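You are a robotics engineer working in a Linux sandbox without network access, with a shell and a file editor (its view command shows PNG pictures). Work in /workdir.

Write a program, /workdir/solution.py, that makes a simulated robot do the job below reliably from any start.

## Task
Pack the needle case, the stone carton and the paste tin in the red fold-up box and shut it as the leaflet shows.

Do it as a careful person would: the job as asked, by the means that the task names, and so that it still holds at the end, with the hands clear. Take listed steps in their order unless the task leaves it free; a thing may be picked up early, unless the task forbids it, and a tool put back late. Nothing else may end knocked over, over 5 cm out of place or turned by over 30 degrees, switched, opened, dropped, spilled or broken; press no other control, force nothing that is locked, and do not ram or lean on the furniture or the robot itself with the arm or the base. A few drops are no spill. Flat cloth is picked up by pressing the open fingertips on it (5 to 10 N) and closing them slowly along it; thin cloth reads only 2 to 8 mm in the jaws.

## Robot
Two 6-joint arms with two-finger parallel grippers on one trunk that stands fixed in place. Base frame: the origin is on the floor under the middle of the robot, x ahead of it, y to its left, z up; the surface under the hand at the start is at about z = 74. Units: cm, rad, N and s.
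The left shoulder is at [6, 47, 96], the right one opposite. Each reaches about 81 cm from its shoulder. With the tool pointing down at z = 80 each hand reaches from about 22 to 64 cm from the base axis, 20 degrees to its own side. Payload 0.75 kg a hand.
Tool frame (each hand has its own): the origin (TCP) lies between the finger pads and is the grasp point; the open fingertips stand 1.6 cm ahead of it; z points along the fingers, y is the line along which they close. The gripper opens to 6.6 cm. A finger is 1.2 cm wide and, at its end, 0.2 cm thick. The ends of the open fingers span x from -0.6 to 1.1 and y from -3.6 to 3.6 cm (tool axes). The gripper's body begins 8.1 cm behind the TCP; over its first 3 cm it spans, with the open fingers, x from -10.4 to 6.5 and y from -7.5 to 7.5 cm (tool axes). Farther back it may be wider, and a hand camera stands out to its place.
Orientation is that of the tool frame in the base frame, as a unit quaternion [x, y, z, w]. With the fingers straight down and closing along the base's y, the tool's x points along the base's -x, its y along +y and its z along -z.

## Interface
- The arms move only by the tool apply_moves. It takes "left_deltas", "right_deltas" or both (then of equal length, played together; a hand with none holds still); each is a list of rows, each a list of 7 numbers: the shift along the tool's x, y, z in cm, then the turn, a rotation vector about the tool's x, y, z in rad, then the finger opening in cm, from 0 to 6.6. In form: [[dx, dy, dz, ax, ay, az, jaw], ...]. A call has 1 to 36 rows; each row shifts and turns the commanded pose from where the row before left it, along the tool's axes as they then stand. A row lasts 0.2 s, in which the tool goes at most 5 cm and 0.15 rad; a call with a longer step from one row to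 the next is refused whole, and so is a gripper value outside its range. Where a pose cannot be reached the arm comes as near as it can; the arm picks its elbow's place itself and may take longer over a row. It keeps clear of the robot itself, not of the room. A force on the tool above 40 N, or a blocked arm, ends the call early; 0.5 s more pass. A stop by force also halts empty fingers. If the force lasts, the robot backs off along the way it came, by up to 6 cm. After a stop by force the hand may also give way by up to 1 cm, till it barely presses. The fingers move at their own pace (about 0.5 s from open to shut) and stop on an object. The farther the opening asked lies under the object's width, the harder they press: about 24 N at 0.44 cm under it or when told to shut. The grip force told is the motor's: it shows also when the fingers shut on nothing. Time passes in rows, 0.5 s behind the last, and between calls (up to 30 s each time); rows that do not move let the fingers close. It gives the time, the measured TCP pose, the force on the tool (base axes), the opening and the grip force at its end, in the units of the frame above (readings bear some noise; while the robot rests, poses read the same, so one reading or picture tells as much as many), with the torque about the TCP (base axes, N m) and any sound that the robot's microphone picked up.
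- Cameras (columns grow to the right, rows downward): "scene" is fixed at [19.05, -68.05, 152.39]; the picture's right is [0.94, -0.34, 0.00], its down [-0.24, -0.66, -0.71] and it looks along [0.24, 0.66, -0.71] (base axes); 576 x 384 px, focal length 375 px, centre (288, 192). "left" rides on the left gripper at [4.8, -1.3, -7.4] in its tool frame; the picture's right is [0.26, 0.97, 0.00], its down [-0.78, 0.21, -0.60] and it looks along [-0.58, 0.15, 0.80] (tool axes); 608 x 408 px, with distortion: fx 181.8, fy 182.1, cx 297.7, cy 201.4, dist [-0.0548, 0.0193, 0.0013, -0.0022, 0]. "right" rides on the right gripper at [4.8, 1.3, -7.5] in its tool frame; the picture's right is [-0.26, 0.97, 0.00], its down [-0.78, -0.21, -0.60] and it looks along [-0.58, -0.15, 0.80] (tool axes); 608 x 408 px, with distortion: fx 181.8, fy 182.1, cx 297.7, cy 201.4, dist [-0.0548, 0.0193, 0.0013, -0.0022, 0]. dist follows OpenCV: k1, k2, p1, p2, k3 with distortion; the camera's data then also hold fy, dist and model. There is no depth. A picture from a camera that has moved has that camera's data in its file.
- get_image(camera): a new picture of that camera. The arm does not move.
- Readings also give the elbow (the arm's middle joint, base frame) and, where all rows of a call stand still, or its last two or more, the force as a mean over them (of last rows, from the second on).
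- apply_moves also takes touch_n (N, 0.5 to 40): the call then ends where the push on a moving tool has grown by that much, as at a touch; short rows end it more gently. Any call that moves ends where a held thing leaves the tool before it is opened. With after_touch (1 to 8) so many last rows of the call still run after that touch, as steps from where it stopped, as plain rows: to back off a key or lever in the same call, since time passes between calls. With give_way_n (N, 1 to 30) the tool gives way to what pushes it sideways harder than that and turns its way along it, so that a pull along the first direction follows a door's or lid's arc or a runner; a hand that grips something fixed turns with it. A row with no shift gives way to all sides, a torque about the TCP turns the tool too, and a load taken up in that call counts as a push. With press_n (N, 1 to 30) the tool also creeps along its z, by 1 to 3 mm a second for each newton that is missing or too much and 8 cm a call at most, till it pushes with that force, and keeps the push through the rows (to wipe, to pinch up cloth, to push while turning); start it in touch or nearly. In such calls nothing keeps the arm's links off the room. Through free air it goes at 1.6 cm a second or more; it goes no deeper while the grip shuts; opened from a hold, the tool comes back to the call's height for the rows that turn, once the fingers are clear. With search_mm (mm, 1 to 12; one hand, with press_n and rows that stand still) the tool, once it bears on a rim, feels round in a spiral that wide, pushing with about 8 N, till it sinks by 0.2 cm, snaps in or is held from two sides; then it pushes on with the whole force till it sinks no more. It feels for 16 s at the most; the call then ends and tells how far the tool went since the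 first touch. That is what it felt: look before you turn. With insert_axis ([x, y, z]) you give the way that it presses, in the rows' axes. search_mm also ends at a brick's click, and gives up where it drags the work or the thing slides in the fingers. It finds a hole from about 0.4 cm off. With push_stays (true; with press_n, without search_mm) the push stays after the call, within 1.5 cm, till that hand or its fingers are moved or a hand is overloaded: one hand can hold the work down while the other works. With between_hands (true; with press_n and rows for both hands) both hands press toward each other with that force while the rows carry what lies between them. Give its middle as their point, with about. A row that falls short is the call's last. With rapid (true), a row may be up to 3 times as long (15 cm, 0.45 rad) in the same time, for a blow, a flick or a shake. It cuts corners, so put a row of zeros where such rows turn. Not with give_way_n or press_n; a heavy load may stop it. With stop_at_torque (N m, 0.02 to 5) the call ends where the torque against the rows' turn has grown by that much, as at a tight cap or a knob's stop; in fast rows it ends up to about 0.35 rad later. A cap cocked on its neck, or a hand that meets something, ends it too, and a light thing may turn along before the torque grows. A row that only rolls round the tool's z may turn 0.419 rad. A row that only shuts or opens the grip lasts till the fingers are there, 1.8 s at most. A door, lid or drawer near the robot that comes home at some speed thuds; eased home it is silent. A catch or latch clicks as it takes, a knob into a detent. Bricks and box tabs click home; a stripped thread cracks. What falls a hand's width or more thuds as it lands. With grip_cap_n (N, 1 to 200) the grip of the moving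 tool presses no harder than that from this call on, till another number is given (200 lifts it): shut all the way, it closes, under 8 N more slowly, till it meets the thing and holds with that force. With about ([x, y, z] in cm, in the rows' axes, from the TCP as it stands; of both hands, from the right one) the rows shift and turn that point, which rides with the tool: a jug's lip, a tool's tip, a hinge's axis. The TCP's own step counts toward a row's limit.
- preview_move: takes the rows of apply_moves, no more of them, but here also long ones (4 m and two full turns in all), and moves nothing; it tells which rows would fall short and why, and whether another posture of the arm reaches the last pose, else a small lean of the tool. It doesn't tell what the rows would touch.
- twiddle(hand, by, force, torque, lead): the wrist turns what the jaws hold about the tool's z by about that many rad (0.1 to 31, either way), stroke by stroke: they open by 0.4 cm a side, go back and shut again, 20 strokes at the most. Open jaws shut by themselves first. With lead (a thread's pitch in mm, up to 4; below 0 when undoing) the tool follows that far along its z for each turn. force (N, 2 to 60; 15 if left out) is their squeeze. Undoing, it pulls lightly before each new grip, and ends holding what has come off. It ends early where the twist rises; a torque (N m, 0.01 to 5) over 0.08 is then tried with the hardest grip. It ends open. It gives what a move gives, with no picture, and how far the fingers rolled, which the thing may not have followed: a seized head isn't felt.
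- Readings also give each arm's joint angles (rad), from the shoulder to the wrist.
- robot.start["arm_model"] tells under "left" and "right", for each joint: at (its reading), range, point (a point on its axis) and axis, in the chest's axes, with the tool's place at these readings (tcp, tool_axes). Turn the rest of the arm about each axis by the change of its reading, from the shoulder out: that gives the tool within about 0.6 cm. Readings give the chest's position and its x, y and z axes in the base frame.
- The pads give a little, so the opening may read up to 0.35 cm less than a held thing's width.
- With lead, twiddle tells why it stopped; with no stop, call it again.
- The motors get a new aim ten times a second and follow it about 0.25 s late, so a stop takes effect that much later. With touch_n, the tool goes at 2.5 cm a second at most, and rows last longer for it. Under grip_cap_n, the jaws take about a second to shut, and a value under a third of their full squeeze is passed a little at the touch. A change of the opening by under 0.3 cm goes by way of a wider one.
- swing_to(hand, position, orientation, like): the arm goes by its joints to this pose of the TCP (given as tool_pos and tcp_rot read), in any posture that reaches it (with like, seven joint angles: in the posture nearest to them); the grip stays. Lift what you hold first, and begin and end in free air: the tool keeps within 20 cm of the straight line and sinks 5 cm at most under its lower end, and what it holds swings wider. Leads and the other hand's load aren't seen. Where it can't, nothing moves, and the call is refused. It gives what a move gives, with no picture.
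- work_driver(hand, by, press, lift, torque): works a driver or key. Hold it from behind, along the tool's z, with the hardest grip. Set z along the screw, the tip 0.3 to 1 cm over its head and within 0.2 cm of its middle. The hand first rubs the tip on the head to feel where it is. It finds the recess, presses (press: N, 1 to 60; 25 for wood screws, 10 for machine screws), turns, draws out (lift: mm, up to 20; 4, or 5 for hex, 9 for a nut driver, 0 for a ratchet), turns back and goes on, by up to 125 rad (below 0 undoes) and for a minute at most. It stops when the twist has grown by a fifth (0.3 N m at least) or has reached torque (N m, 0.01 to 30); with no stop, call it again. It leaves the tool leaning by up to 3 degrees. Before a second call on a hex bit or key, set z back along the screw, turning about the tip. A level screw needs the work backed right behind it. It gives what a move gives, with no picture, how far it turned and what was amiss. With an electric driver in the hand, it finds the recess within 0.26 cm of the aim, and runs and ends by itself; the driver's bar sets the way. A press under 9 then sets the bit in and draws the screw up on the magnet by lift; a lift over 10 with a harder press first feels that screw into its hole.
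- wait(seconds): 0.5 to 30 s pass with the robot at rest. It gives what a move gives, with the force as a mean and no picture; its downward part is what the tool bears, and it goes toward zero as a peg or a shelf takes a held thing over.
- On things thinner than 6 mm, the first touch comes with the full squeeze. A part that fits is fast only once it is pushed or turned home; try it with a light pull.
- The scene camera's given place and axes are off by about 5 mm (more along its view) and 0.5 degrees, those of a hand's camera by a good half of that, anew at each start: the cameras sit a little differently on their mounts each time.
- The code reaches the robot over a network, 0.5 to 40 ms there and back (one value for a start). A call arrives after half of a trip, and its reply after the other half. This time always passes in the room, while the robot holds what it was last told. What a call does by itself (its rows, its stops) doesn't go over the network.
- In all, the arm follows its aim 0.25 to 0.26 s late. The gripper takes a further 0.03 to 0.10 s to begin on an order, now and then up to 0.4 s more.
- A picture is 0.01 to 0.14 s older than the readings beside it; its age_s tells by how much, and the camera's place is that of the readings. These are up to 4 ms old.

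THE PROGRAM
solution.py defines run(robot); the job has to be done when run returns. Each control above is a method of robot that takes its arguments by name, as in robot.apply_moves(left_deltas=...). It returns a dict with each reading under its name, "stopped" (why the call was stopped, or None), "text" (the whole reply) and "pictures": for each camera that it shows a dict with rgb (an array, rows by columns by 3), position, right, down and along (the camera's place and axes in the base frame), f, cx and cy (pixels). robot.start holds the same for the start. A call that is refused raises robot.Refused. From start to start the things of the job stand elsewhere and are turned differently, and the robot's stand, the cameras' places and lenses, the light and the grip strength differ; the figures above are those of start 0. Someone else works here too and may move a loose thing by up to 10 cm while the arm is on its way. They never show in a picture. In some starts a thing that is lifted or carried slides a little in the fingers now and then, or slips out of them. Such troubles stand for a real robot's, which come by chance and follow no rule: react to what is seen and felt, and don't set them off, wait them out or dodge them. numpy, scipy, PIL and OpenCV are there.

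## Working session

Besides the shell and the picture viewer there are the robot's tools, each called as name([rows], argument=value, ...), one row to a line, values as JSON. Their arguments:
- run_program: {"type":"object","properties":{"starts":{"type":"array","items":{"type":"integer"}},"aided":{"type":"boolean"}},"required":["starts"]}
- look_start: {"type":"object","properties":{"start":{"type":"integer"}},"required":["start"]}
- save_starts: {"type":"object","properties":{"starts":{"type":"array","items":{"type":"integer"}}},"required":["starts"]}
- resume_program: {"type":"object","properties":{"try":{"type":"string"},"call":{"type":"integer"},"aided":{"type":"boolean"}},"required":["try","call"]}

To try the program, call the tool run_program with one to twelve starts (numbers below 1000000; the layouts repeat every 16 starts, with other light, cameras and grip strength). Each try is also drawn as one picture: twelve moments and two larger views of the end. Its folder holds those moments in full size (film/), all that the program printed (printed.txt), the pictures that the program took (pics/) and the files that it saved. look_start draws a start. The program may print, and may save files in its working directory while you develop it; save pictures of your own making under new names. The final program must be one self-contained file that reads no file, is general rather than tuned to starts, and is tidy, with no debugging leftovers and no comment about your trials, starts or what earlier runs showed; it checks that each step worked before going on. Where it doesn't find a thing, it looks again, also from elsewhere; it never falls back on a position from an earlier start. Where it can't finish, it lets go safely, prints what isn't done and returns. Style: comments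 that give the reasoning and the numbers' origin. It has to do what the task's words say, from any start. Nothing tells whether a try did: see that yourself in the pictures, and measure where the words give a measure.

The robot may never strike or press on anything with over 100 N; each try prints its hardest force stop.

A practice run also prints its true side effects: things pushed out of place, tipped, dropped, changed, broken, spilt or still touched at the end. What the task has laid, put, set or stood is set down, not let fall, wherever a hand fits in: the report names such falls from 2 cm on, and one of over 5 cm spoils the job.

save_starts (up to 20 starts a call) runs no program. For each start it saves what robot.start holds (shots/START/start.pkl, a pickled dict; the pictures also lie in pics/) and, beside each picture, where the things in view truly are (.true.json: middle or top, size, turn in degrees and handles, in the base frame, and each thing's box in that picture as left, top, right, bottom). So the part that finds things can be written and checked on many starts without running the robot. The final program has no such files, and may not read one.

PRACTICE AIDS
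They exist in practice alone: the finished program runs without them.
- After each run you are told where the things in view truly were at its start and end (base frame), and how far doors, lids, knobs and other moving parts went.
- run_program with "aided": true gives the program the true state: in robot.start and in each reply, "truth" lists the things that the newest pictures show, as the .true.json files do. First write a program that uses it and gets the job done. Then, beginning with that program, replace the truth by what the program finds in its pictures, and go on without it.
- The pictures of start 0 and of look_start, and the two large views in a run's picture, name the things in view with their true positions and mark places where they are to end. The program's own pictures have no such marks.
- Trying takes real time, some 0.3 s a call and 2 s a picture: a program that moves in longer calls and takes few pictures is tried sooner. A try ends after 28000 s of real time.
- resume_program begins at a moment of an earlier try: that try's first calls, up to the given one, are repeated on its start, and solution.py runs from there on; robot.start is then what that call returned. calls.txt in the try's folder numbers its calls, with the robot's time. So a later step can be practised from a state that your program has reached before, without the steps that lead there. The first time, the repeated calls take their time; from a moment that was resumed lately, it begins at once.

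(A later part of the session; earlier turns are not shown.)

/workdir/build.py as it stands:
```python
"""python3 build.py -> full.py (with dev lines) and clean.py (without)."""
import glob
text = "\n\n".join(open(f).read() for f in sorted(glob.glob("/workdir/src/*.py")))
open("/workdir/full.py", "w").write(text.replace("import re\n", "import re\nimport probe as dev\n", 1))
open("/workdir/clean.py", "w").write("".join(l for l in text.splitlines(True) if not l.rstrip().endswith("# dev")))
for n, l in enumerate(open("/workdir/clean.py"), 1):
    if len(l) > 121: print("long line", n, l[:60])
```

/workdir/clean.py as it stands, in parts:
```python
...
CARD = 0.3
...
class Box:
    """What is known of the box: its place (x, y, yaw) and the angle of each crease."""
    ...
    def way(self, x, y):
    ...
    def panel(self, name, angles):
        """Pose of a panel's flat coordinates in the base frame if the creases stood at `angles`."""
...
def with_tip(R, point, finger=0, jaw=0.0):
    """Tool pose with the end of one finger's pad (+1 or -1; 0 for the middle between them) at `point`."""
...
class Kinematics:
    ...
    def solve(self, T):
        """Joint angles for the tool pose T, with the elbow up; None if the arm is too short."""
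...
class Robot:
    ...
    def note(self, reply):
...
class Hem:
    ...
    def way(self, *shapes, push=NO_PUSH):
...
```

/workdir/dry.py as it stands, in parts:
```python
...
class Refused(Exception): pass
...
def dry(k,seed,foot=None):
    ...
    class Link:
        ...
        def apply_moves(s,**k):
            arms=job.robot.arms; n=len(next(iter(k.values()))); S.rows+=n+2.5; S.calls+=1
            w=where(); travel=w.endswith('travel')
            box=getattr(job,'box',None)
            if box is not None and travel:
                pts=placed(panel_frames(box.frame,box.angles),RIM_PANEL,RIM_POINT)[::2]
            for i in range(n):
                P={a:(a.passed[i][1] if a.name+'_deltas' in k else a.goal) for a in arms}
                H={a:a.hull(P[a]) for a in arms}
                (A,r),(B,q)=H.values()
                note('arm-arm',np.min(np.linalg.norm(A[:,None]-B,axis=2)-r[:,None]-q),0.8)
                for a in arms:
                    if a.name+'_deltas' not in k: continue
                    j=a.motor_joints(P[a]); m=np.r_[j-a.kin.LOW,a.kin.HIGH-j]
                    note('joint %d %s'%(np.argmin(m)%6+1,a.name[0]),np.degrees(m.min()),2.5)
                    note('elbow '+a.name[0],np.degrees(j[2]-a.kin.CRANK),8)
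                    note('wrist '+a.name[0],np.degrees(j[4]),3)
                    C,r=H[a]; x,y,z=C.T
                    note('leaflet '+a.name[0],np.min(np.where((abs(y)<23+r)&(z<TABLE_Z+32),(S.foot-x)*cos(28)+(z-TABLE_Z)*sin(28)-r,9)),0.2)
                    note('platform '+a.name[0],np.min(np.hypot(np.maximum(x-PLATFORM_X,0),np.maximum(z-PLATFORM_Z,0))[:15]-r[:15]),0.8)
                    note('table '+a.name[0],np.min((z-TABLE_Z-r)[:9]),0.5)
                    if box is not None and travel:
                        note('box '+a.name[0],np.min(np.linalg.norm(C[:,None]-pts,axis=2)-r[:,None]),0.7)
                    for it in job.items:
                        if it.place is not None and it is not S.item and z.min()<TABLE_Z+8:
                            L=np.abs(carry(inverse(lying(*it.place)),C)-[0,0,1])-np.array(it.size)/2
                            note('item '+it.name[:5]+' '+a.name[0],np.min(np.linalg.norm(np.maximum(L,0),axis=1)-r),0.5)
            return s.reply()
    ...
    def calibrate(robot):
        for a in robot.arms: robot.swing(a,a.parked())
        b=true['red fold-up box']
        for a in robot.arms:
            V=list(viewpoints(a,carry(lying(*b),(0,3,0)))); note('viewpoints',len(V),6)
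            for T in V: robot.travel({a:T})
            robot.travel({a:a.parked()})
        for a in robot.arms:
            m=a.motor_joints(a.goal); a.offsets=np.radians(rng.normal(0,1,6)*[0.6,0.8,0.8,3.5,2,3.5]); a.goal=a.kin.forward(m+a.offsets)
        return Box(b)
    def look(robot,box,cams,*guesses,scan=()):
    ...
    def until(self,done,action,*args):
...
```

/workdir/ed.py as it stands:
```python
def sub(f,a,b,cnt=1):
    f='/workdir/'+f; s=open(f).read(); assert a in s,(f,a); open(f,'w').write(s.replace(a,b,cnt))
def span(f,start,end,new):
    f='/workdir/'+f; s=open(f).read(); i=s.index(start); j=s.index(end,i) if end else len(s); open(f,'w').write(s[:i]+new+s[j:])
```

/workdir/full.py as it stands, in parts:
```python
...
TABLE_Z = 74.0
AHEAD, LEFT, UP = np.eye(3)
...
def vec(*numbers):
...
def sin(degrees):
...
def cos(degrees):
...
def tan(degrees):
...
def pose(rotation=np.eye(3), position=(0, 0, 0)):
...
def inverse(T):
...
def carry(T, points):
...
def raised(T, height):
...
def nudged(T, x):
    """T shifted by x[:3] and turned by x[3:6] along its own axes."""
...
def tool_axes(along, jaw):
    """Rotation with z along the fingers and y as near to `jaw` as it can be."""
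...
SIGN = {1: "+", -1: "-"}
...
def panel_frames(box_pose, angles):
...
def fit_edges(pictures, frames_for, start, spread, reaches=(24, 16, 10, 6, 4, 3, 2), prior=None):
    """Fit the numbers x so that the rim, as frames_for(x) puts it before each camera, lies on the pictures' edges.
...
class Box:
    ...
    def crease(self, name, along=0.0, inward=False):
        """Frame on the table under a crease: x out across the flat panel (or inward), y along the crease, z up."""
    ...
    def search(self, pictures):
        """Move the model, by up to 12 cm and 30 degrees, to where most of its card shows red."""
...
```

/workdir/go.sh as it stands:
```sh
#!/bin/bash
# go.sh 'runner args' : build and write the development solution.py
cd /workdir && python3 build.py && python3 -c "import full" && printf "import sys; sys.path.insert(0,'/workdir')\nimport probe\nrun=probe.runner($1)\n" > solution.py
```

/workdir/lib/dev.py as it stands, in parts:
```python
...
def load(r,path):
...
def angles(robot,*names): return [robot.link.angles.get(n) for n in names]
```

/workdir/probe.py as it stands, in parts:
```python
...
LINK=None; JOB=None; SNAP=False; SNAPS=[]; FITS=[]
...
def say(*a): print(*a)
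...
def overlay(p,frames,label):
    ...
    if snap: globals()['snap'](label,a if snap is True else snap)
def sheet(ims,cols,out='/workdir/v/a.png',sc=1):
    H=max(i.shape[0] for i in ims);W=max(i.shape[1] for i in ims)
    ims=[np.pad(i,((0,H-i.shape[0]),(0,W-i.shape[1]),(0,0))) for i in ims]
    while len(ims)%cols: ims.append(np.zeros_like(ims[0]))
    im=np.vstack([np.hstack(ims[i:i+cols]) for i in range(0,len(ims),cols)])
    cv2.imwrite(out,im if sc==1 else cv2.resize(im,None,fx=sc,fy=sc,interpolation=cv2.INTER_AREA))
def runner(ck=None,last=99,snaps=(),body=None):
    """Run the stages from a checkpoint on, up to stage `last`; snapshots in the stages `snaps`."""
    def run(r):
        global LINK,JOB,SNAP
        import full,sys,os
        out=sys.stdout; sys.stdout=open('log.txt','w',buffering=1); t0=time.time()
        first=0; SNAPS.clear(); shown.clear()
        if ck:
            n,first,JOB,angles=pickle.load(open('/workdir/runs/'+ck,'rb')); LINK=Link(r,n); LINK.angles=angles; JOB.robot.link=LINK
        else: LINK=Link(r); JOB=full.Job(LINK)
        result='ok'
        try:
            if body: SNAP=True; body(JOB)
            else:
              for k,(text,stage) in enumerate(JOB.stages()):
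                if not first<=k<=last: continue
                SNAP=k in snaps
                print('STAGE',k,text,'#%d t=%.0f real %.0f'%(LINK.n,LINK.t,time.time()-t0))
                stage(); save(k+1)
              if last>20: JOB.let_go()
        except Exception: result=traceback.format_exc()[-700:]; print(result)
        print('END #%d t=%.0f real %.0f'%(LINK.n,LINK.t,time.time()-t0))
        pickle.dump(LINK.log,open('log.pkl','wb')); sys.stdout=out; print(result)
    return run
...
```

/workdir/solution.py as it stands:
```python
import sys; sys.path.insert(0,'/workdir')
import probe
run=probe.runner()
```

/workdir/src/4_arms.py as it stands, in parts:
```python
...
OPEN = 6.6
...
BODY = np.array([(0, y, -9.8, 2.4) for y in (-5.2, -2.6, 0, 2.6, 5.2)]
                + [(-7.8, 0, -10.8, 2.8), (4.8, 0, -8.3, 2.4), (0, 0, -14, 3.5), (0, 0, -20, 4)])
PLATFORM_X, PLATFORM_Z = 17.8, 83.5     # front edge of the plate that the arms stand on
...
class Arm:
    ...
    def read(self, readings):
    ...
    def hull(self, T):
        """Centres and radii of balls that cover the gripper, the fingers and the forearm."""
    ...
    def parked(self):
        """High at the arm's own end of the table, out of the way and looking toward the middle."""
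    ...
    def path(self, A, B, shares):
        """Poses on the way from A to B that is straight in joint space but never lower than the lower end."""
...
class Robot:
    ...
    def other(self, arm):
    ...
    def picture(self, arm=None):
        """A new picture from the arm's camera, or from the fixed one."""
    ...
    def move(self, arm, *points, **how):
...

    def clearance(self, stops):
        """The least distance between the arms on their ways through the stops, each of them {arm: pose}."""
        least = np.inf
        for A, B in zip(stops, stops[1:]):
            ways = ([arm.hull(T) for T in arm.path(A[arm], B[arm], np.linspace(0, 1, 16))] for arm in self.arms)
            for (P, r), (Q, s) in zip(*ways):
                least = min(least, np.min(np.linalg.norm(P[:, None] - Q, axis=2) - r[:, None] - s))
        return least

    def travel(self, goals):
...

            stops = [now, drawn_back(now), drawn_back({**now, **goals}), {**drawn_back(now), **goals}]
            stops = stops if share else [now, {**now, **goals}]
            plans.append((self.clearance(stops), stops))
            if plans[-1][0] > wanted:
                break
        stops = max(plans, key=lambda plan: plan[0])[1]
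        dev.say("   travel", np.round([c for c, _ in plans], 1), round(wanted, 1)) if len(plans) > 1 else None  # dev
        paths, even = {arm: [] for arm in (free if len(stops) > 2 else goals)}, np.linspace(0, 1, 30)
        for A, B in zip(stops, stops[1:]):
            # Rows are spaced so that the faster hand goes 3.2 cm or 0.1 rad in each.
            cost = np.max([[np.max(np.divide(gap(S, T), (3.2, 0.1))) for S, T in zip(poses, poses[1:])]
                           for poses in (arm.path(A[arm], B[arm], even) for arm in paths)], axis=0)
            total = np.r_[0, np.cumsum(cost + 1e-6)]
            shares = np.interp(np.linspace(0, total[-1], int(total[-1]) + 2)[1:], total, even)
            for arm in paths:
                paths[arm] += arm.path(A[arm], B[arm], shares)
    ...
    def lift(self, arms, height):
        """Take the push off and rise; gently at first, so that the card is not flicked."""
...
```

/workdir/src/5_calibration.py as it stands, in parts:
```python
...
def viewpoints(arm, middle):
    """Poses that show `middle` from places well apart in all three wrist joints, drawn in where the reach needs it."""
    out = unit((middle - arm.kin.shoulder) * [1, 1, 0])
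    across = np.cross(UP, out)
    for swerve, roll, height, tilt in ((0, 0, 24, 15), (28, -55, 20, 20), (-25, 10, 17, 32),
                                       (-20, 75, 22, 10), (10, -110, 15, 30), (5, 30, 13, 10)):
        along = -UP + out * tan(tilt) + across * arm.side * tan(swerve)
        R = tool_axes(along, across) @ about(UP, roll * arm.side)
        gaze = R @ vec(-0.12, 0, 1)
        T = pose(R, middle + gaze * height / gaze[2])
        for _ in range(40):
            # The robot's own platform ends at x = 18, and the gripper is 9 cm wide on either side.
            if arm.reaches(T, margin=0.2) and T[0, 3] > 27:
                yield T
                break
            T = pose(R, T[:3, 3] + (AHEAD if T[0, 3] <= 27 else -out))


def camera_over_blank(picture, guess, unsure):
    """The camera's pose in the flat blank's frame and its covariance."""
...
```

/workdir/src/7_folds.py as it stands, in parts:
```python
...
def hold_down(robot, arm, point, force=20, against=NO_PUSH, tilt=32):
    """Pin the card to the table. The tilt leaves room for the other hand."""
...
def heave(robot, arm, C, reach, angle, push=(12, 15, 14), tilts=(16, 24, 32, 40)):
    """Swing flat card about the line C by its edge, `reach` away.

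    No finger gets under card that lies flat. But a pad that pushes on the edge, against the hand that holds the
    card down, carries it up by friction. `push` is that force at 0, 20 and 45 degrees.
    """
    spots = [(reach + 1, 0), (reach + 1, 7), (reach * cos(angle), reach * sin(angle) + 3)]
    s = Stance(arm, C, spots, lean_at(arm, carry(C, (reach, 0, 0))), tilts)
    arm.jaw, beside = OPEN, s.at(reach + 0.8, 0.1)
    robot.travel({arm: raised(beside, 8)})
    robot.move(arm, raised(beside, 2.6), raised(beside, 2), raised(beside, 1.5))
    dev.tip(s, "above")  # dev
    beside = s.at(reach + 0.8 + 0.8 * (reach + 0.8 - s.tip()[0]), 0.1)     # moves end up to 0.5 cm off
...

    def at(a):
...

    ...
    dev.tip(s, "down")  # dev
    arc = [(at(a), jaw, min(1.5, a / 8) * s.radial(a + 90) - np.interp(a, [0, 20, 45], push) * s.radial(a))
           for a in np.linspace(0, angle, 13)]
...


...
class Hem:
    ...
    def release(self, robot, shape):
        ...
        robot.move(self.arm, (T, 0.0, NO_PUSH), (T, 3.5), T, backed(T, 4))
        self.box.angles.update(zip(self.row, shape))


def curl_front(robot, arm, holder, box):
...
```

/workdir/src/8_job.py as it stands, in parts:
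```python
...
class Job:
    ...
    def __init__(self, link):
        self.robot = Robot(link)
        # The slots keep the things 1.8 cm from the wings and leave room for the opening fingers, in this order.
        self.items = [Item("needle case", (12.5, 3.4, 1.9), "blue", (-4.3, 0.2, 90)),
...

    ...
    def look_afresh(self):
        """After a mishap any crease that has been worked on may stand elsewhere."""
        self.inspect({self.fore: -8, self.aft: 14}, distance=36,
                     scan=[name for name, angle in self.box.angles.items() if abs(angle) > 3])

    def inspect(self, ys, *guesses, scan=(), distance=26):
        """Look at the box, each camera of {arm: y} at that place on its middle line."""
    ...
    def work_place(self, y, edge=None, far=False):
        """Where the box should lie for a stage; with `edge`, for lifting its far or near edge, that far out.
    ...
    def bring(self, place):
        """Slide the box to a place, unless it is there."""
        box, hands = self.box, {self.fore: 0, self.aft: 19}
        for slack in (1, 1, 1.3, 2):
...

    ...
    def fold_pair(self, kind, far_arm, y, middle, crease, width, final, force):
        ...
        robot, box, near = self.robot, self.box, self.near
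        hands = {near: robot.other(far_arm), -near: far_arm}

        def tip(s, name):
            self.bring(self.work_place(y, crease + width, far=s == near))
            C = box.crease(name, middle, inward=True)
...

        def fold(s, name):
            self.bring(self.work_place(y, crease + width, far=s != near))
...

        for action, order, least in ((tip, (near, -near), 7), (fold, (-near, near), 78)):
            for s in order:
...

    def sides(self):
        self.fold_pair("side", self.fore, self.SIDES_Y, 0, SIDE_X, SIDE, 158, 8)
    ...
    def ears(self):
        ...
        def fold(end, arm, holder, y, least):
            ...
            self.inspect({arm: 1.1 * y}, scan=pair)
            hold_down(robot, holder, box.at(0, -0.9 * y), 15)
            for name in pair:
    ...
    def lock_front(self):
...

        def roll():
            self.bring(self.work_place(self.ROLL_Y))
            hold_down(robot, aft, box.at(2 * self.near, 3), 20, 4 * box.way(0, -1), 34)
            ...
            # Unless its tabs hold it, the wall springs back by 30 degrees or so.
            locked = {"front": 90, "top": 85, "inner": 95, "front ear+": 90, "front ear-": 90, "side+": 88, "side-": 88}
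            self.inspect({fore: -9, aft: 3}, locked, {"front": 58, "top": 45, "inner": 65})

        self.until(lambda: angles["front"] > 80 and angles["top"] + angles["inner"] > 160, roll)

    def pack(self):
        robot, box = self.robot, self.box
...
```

View /workdir/v/a.png

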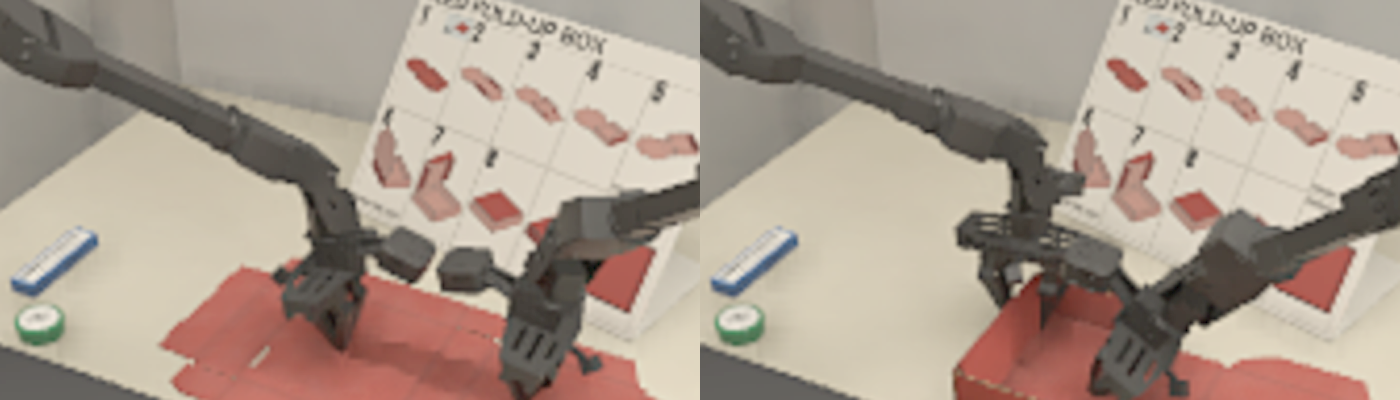

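```bash
cd /workdir && python3 - <<'E'
from ed import *
sub('src/4_arms.py','(-7.8, 0, -10.8, 2.8)','(-7.8, 0, -11.0, 3.4)')
span('src/4_arms.py','    def clearance(self, stops):','        paths, even = {arm','''    def clearance(self, A, B):
        """The least distance between the arms on their way from A to B, each of them {arm: pose}."""
        ways = ([arm.hull(T) for T in arm.path(A[arm], B[arm], np.linspace(0, 1, 16))] for arm in self.arms)
        return min(np.min(np.linalg.norm(P[:, None] - Q, axis=2) - r[:, None] - s) for (P, r), (Q, s) in zip(*ways))

    def travel(self, goals):
        """Go through free air to {arm: pose}. Where the arms would meet, they first draw back toward their ends."""
        now = {arm: arm.goal for arm in self.arms}
        then = {**now, **goals}
        free = [arm for arm in self.arms if arm in goals or arm.goal[2, 3] > TABLE_Z + 8 and not arm.push.any()]
        # They keep 1.5 cm apart, except on leaving or taking up places that are closer than that.
        wanted = [min(1.5, self.clearance(now, now) - 0.3), 1.5,
                  min(1.5, self.clearance(then, then) - 0.3) if len(free) == len(goals) else 1.5]
        plans = [(self.clearance(now, then) - 1.5, [now, then])]
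        for share in (0.1, 0.22, 0.45, 0.9):
            def drawn_back(poses):
                return {arm: arm.path(T, arm.parked(), [share])[0] if arm in free else T for arm, T in poses.items()}

            if plans[-1][0] < 0:
                stops = [now, drawn_back(now), drawn_back(then), {**drawn_back(now), **goals}]
                plans.append((min(self.clearance(A, B) - w for A, B, w in zip(stops, stops[1:], wanted)), stops))
        stops = max(plans, key=lambda plan: plan[0])[1]
        dev.say("   travel", np.round([c for c, _ in plans], 1), np.round(wanted, 1)) if min(plans[-1][0], min(wanted)) < 0 else None  # dev
''')
sub('src/8_job.py','{self.fore: 0, self.aft: 19}','{self.fore: -1, self.aft: 22}')

sub('src/5_calibration.py','''    """Poses that show `middle` from places well apart in all three wrist joints, drawn in where the reach needs it."""
''','''    """Poses that show `middle` from places well apart in all three wrist joints, drawn in where the reach needs it.

    The last ones lie low at the ends of the space that the arm will work in, which tells on shoulder and elbow.
    """
''')
sub('src/5_calibration.py','''            T = pose(R, T[:3, 3] + (AHEAD if T[0, 3] <= 27 else -out))
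''','''            T = pose(R, T[:3, 3] + (AHEAD if T[0, 3] <= 27 else -out))
    for x, y, tilt in ((31, -3, 22), (47, 2, 16), (35, 20, 30)):
        yield pose(tool_axes(-LEFT * arm.side * tan(tilt) - UP, AHEAD * arm.side), (x, y * arm.side, TABLE_Z + 9))
''')

span('src/7_folds.py','    arm.jaw, beside = OPEN, s.at(reach + 0.8, 0.1)','    arc = [(at(a)','''    arm.jaw, beside = OPEN, s.at(reach + 0.8, 0)
    robot.travel({arm: raised(beside, 8)})
    robot.move(arm, raised(beside, 2.6), raised(beside, 2), raised(beside, 1.5))
    dev.tip(s, "above")  # dev
    x = reach + 0.8 + 0.8 * (reach + 0.8 - s.tip()[0])     # moves end up to 0.5 cm off
    robot.move(arm, s.at(x, 1.3), s.at(x, 0.8), s.at(x, 0.1), (s.at(x, 0), OPEN, -5 * UP), speed=3)
    dev.tip(s, "low")  # dev
    dev.visual(s)  # dev
    # The jaws move more finely than the arm, so they bring the pad along the table to the edge.
    floor, jaw = s.tip()[2], float(np.clip(OPEN - 2 * (s.tip()[0] - reach + 0.4), 3.2, 5.6))
    robot.move(arm, *[(s.at(x - (OPEN - w) / 2, floor, jaw=w), w, -4 * UP) for w in np.linspace(OPEN, jaw, 4)[1:]])
    dev.tip(s, "edge")  # dev
    T = s.at(reach, floor, jaw=jaw)
    robot.move(arm, (T, jaw, -5 * s.out - 5 * UP), (T, jaw, -push[0] * s.out - 3 * UP), speed=3)
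    dev.tip(s, "down")  # dev
    dev.visual(s)  # dev

    def at(a):
        return s.at(reach * cos(a), reach * sin(a) + floor, jaw=jaw)

''')

span('src/8_job.py','        def tip(s, name):','        def fold(s, name):','''        tries = {near: 0, -near: 0}

        def tip():
            # The flatter panel is pinned. The more the other one stands up already, the better the pad takes it.
            s = min(tries, key=lambda s: box.angles[names[s]] + 2 * tries[s])
            tries[s] += 1
            self.bring(self.work_place(y, crease + width, far=s == near))
            C = box.crease(names[s], middle, inward=True)
            hold_down(robot, hands[s], box.at(s * (crease + 2.3), middle), 20, 5 * C[:3, 0], 30)
            heave(robot, hands[-s], C, 2 * crease + width, 47)
            robot.lift([hands[s]], 9)
            look(robot, box, robot.arms, *({names[s]: a, names[-s]: box.angles[names[-s]]} for a in (14, 0)))

''')
sub('src/8_job.py','''        hands = {near: robot.other(far_arm), -near: far_arm}

        tries = {near: 0, -near: 0}
''','''        hands, tries = {near: robot.other(far_arm), -near: far_arm}, {near: 0, -near: 0}
        names = {s: kind + sign for s, sign in SIGN.items()}
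''')
span('src/8_job.py','        for action, order, least in ((tip','    def sides(self)','''        for least, of in ((3, max), (7, min)):
            self.until(lambda: of(box.angles[name] for name in names.values()) > least, tip)
        for s in (-near, near):
            self.until(lambda: box.angles[names[s]] > 78, fold, s, names[s])

''')
sub('src/8_job.py','''        """After a mishap any crease that has been worked on may stand elsewhere."""
        self.inspect({self.fore: -8, self.aft: 14}, distance=36,
                     scan=[name for name, angle in self.box.angles.items() if abs(angle) > 3])''','''        """After a mishap any crease that has been worked on, and is not locked, may stand elsewhere."""
        loose = [name for name, angle in self.box.angles.items() if abs(angle) > 3 and name not in self.locked]
        self.inspect({self.fore: -8, self.aft: 14}, distance=36, scan=loose)''')
sub('src/8_job.py','''        self.robot = Robot(link)
''','''        self.robot, self.locked = Robot(link), ()
''')
sub('src/8_job.py','''            locked = {"front": 90, "top": 85, "inner": 95, "front ear+": 90, "front ear-": 90, "side+": 88, "side-": 88}
''','')
sub('src/8_job.py','''        def roll():
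''','''        locked = {"front": 90, "top": 86, "inner": 94, "front ear+": 90, "front ear-": 90, "side+": 89, "side-": 89}

        def roll():
''')
sub('src/8_job.py','''angles["inner"] > 160, roll)
''','''angles["inner"] > 160, roll)
        self.locked = locked
''')
sub('src/8_job.py','''self.box.angles

        locked =''','''self.box.angles
        locked =''')
s=open('probe.py').read()
s=s.replace('def sheet(','''VISUAL=False
def visual(s):
    if not VISUAL: return
    import full as F
    a,box=s.arm,JOB.box; p=JOB.robot.picture(a); g=F.inverse(box.frame)@p.place
    x,cov,m=F.fit_edges([p],lambda x:[F.panel_frames(F.inverse(F.nudged(g,x)),box.angles)],np.zeros(6),[1,1,1,.4,.4,.4],(16,10,6,4,3,2))
    T=F.inverse(s.C)@F.nudged(p.place,x)@F.inverse(a.mount)
    print('    . visual',F.carry(T,F.TIP+F.vec(0,s.outer*a.width/2,0))-F.UP*F.TIP_HALF*abs(T[2,0]),round(m))
    cv2.imwrite('vis_%03d.jpg'%LINK.n,overlay(p,F.panel_frames(F.inverse(F.nudged(g,x)),box.angles),'v'))
def sheet(''').replace('def runner(ck=None,last=99,snaps=(),body=None):','def runner(ck=None,last=99,snaps=(),body=None,vis=False):').replace('global LINK,JOB,SNAP\n','global LINK,JOB,SNAP,VISUAL\n        VISUAL=vis\n').replace("JOB.robot.link=LINK\n        else","JOB.robot.link=LINK; JOB.locked=getattr(JOB,'locked',())\n        else")
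open('probe.py','w').write(s)
E
sed -i "s/'viewpoints',len(V),6/'viewpoints',len(V),9/" dry.py
python3 build.py; export OMP_NUM_THREADS=1 OPENBLAS_NUM_THREADS=1; (python3 dry.py "range(0,16,2)" "[1]" > d1.txt 2>&1 &) ; python3 dry.py "range(1,16,2)" "[3]" > d2.txt 2>&1; sleep 3; grep -v "leaflet . \(sides\|wings\)" d1.txt d2.txt; ./go.sh "ck='060_start17/ck_2.pkl',last=2,vis=True"
```

```text
d1.txt:arm-arm ears/fold/twist_ear 6 [(0.2, 14), (0.5, 2), (0.5, 10), (0.6, 0)]
d1.txt:platform r sides/fold_pair/tip/heave 2 [(0.4, 14), (0.7, 2)]
d1.txt:[796, 834, 801, 791, 793, 783, 797, 862]
d2.txt:arm-arm ears/fold/twist_ear 7 [(-0.1, 15), (0.2, 3), (0.5, 1), (0.6, 9)]
d2.txt:joint 6 r back_and_flap/back/raise_back 1 [(0.2, 11)]
d2.txt:platform r sides/fold_pair/tip/bring/drag 1 [(0.5, 11)]
d2.txt:platform r sides/fold_pair/tip/bring/drag/press 1 [(0.5, 11)]
d2.txt:[794, 776, 841, 779, 784, 782, 767, 782]
```

```bash
cd /workdir && cat > t5.py <<'E'
import sys, pickle, numpy as np
from clean import *
np.set_printoptions(precision=0,suppress=True,linewidth=200)
st=pickle.load(open('shots/9/start.pkl','rb'))
class L: start=st
r=Robot(L)
for near,yaw in ((1,180),(-1,0)):
    fore,arm=r.arms[::near]; box=Box((38.3,3*fore.side,yaw)); wing="wing"+SIGN[near]; box.angles[wing]=92
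    for sense in (1,-1):
        print(near,sense)
        for back in (0,20,40,60,82):
            T, slant = box.panel(wing, {**box.angles, "back": back}), np.interp(back, [30, 82], [48, 62])
            R = tool_axes(-near * T[:3, 0] * cos(slant) - T[:3, 1] * sin(slant), sense*np.cross(UP, box.way(0, -1)))
            P=with_tip(R, carry(T, (10.8 * near, 23.5, CARD / 2))); print('  ',back,np.degrees(arm.kin.solve(P)),P[:3,3],np.round(R[:,0]*10),np.round(R[:,2]*10))
E
python3 t5.py; python3 - <<'E'
import re
s=open('/workdir/dry.py').read()
s=s.replace("note('arm-arm',","note('arm-arm'+('' if 'twist' not in w else ' '+sys._getframe(3).f_locals.get('name','')),")
open('/workdir/dry.py','w').write(s)
E
python3 dry.py "[15,14]" "[3,1]" | grep arm-arm
```

```text
1 1
   0 [  24.   27.  138.   98.   44. -159.] [ 30. -21.  78.] [-0. -7. -7.] [-0.  7. -7.]
   20 [ 37.  12. 130.  50.  31. -95.] [ 30. -19.  83.] [-0. -9. -5.] [-0.  5. -9.]
   40 [ 49.  13. 113.  11.  48. -48.] [ 30. -16.  87.] [ -0. -10.  -2.] [ -0.   2. -10.]
   60 [ 57.  23.  90.  -1.  71. -32.] [ 30. -11.  90.] [ -0. -10.   1.] [ -0.  -1. -10.]
   82 [ 64.  44.  55.  -8. 100. -26.] [30. -5. 91.] [-0. -9.  3.] [-0. -3. -9.]
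1 -1
   0 [ 23.  28. 139.  99.  45.  19.] [ 30. -22.  77.] [0. 7. 7.] [-0.  7. -7.]
   20 [ 36.  12. 131.  51.  30.  83.] [ 30. -20.  82.] [0. 9. 5.] [-0.  5. -9.]
   40 [ 48.  12. 114.  11.  47. 131.] [ 30. -16.  87.] [ 0. 10.  2.] [ -0.   2. -10.]
   60 [ 57.  22.  92.  -1.  70. 147.] [ 30. -12.  90.] [ 0. 10. -1.] [ -0.  -1. -10.]
   82 [ 64.  42.  58.  -8.  99. 154.] [30. -5. 91.] [ 0.  9. -3.] [-0. -3. -9.]
-1 1
   0 [  24.   27.  138.   98.   44. -159.] [30. 21. 78.] [-0.  7. -7.] [-0. -7. -7.]
   20 [ 37.  12. 130.  50.  31. -95.] [30. 19. 83.] [-0.  9. -5.] [-0. -5. -9.]
   40 [ 49.  13. 113.  11.  48. -48.] [30. 16. 87.] [-0. 10. -2.] [ -0.  -2. -10.]
   60 [ 57.  23.  90.  -1.  71. -32.] [30. 11. 90.] [ 0. 10.  1.] [ -0.   1. -10.]
   82 [ 64.  44.  55.  -8. 100. -26.] [30.  5. 91.] [0. 9. 3.] [-0.  3. -9.]
-1 -1
   0 [ 23.  28. 139.  99.  45.  19.] [30. 22. 77.] [ 0. -7.  7.] [-0. -7. -7.]
   20 [ 36.  12. 131.  51.  30.  83.] [30. 20. 82.] [ 0. -9.  5.] [-0. -5. -9.]
   40 [ 48.  12. 114.  11.  47. 131.] [30. 16. 87.] [  0. -10.   2.] [ -0.  -2. -10.]
   60 [ 57.  22.  92.  -1.  70. 147.] [30. 12. 90.] [  0. -10.  -1.] [ -0.   1. -10.]
   82 [ 64.  42.  58.  -8.  99. 154.] [30.  5. 91.] [ 0. -9. -3.] [-0.  3. -9.]
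arm-arm front ear+ ears/fold/twist_ear 4 [(-0.1, 15), (0.2, 14), (0.7, 15), (0.8, 14)]
```

```bash
cd /workdir && sed -i 's/box.at(0, -0.9 \* y), 15/box.at(0, -1.15 * y), 15/' src/8_job.py && sed -i 's/10.8 \* near, 23.5/10.8 * near, 22.8/' src/7_folds.py && python3 build.py && python3 dry.py "[15,11]" "[3]" ; ./go.sh "ck='060_start17/ck_2.pkl',last=2,vis=True"
```

```text
joint 6 r back_and_flap/back/raise_back 1 [(0.7, 11)]
platform r sides/fold_pair/tip/bring/drag 1 [(0.5, 11)]
platform r sides/fold_pair/tip/bring/drag/press 1 [(0.5, 11)]
[781, 782]
```

resume_program(try="060_start17", call=54, aided=true)

```text
start 17: the program ran to its end; ended at 242 s after 67 calls; force stops 0; side effects: none; picture: runs/061_start17/film.png
truly, at the start (base frame, cm): needle case middle [48.2, 27.7, 74.9], turned 79.0 degrees; red fold-up box inside top [28.0, 4.1, 74.3], turned 174.0 degrees; stone carton middle [31.1, -41.3, 75.0], turned 70.0 degrees; paste tin middle [29.6, 30.1, 75.0], turned -50.0 degrees; red fold-up box middle [28.0, 4.3, 74.1], turned 174.0 degrees; red fold-up box left front ear middle [40.7, 14.2, 74.1], turned to -0.0 degrees (shut 90.0, open 0.0); red fold-up box inner wall middle [29.8, 20.7, 74.1], turned to 0.0 degrees (shut 90.0, open 0.0); red fold-up box wall top middle [29.5, 18.0, 74.1], turned to -0.0 degrees (shut 90.0, open 0.0); red fold-up box front wall middle [29.2, 15.3, 74.1], turned to -0.0 degrees (shut 90.0, open 0.0); red fold-up box left side middle [39.5, 3.0, 74.1], turned to 0.0 degrees (shut 90.0, open 0.0); red fold-up box right front ear middle [17.7, 16.7, 74.1], turned to -0.0 degrees (shut 90.0, open 0.0); red fold-up box back wall middle [26.8, -6.8, 74.1], turned to -0.0 degrees (shut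 90.0, open 0.0); red fold-up box left back ear middle [38.3, -7.9, 74.1], turned to 0.0 degrees (shut 90.0, open 0.0); red fold-up box lid middle [25.7, -17.2, 74.1], turned to 0.0 degrees (shut 90.0, open 0.0); red fold-up box right back ear middle [15.3, -5.5, 74.1], turned to 0.0 degrees (shut 90.0, open 0.0); red fold-up box right side middle [16.5, 5.5, 74.1], turned to 0.0 degrees (shut 90.0, open 0.0)
truly, at the end (base frame, cm): needle case middle [48.6, 37.6, 74.9], turned 90.0 degrees; red fold-up box inside top [40.1, 8.1, 74.3], turned 178.0 degrees; stone carton middle [31.1, -41.3, 75.0], turned 70.0 degrees; paste tin middle [28.9, 39.3, 75.0], turned -137.0 degrees; red fold-up box middle [40.1, 8.3, 74.1], turned 178.0 degrees; red fold-up box right side middle [31.1, 8.6, 76.6], turned to 94.1 degrees (shut 90.0, open 0.0); red fold-up box left side middle [49.3, 8.0, 76.6], turned to 87.1 degrees (shut 90.0, open 0.0); red fold-up box right back ear middle [29.1, -1.8, 76.7], turned to -39.6 degrees (shut 90.0, open 0.0); red fold-up box left front ear middle [50.3, 19.2, 76.5], turned to -13.3 degrees (shut 90.0, open 0.0); red fold-up box front wall middle [40.4, 19.4, 74.2], turned to 0.1 degrees (shut 90.0, open 0.0); red fold-up box right front ear middle [29.5, 19.2, 76.7], turned to -39.6 degrees (shut 90.0, open 0.0); red fold-up box back wall middle [39.8, -2.8, 74.2], turned to 0.0 degrees (shut 90.0, open 0.0); red fold-up box wall top middle [40.5, 22.1, 74.2], turned to -0.0 degrees (shut 90.0, open 0.0); red fold-up box left back ear middle [49.6, -2.9, 76.5], turned to -13.3 degrees (shut 90.0, open 0.0); red fold-up box inner wall middle [40.5, 24.8, 74.2], turned to -0.0 degrees (shut 90.0, open 0.0); red fold-up box right lid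 wing middle [28.9, -13.3, 74.2], turned to 1.3 degrees (shut 90.0, open 0.0)
truly, parts that move: red fold-up box left front ear turns from 90 (shut) to 0 (open) degrees: -0 at the start, -29.9 to 0.2 on the way, -13.3 at the end; red fold-up box inner wall turns from 90 (shut) to 0 (open) degrees: 0 at the start, 0 to 0 on the way, -0 at the end; red fold-up box wall top turns from 90 (shut) to 0 (open) degrees: -0 at the start, -0 to -0 on the way, -0 at the end; red fold-up box front wall turns from 90 (shut) to 0 (open) degrees: -0 at the start, -0 to 2.4 on the way, 0.1 at the end; red fold-up box left side turns from 90 (shut) to 0 (open) degrees: 0 at the start, -0.1 to 147.3 on the way, 87.1 at the end; red fold-up box right front ear turns from 90 (shut) to 0 (open) degrees: -0 at the start, -72 to 0.1 on the way, -39.6 at the end; red fold-up box back wall turns from 90 (shut) to 0 (open) degrees: -0 at the start, -0 to 14 on the way, 0 at the end; red fold-up box left back ear turns from 90 (shut) to 0 (open) degrees: 0 at the start, -29.9 to 0.6 on the way, -13.3 at the end
ok
```

```bash
cd /workdir && cut -c1-140 runs/061_start17/log.txt
```

```text
STAGE 2 fold up the sides #54 t=96 real 0
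  LOOK #60 t=112 votes 246/66 at [ 40.4   6.8 176.9] err 1.1 -0.3 -1 | 
  LOOK #69 t=124 votes 232/55 at [ 40.7   7.3 178.5] err 1.1 -0.4 -0 | 
    . above [23.77  0.31  0.93] w 6.59 F [-0.  0.  3.] tilt 24
    . low [24.22  0.24 -0.27] w 6.51 F [ 9. -5. 13.] tilt 24
    . visual [24.23  0.33  0.06] 94
    . edge [23.14  0.41 -0.22] w 3.62 F [1. 1. 4.] tilt 24
    . down [23.09  0.46 -0.18] w 3.75 F [ 4.  5. 11.] tilt 24
    . visual [23.07  0.5   0.07] 81
    . top [16.19  0.94 16.3 ] w 3.75 F [19. -3.  8.] tilt 24
  LOOK #84 t=153 votes 263/86 at [ 41.1   7.7 178. ] err 1.1 -0.2 -1 | s+ 7(10)
    . above [24.12  0.04  1.06] w 6.59 F [-1. -2.  4.] tilt 24
    . low [23.6  -0.02  0.03] w 6.59 F [-0. -2. 16.] tilt 24
    . visual [23.63 -0.05  0.04] 102
    . edge [23.    0.04  0.01] w 4.81 F [3. 3. 8.] tilt 24
    . down [22.96 -0.01  0.06] w 4.97 F [11.  5. -1.] tilt 24
    . visual [22.96  0.06  0.11] 83
    . top [15.43  0.55 14.88] w 4.86 F [11.  9.  1.] tilt 24
  LOOK #99 t=180 votes 271/59 at [ 41.3   7.8 177.2] err 1.1 -0.2 -1 | s- 10(12) s+ 17(20)
    . edge [ 4.52  0.15 -0.19] w 6.59 F [7. 1. 4.] tilt 30
    . over [-2.9   0.18  1.84] w 3.27 F [ 5.  0. 15.] tilt 30
  LOOK #110 t=210 votes 199/61 at [ 41.2   7.9 177.8] err 1.1 -0.2 -0 | fe- 0(-13) s- 91(87) be- 0(-13)
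    . edge [ 4.29 -0.17  0.29] w 6.59 F [ 9. 10.  2.] tilt 30
    . over [-2.92 -0.21  1.43] w 3.24 F [ 7.  8. 14.] tilt 30
  LOOK #121 t=242 votes 129/35 at [ 41.2   8.  177.7] err 1.1 -0.3 -0 | fe- 0(-13) fe+ 0(-40) be- 0(-13) be+ 0(-40) s+ 96(94)
CHECKPOINT 3 call 121
END #121 t=242 real 198
```

```bash
cd /workdir && cat > sl.py <<'E'
"""Only what is unusual in a run's log."""
import sys,re,glob
for run in sys.argv[1:]:
  for f in sorted(glob.glob(f'/workdir/runs/{run}*/log.txt')):
    print('==',f.split('/')[-2]); st=''; prev=''; tops=[]; lows=[]; errs=[]
    for l in open(f):
        l=re.sub(r' +',' ',l.strip()).replace('; the commanded pose is now the measured one','')
        if l.startswith('STAGE'): st=l.split()[1]
        if l.startswith('. top'): tops.append(' '.join(re.findall(r'-?\d+\.\d?',l)[:3:2]))
        if l.startswith('. low') and st!='9': lows.append(re.findall(r'-?\d+\.\d*',l)[2])
        if l.startswith('LOOK'):
            prev=l; m=re.search(r'err (\S+) (\S+)',l)
            if m: errs.append((float(m[1]),float(m[2])))
            bad=[x for x in re.findall(r'(\S+) (-?\d+)\((-?\d+)\)',l) if abs(int(x[1])-int(x[2]))>10 and not (x[1]=='0' and x[0][:2] in('fe','be'))]
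            if bad: print(st,l.split(' at ')[0],*['%s %s(%s)'%x for x in bad])
        elif l.startswith('NOT DONE'): print(st,l[:30],'<-',prev[:130])
        elif re.match(r'Trying|travel|foot|END|\[\d+ t=|full\.|\w*Error|calibration',l) and 'left the tool' not in l and 'click' not in l: print(st,l[:170])
        elif l.startswith('ITEM') and (float(re.search(r'\] (\S+)',l)[1])>0.4 or 'SIDE' in l or not l.endswith('tilt 0')): print(st,l)
    if errs: print('tops',' | '.join(tops),'lows',*lows,'err x %.1f..%.1f y %.1f..%.1f'%(min(e[0] for e in errs),max(e[0] for e in errs),min(e[1] for e in errs),max(e[1] for e in errs)))
E
./go.sh "snaps=(5,9)"
```

```text
(no output)
```

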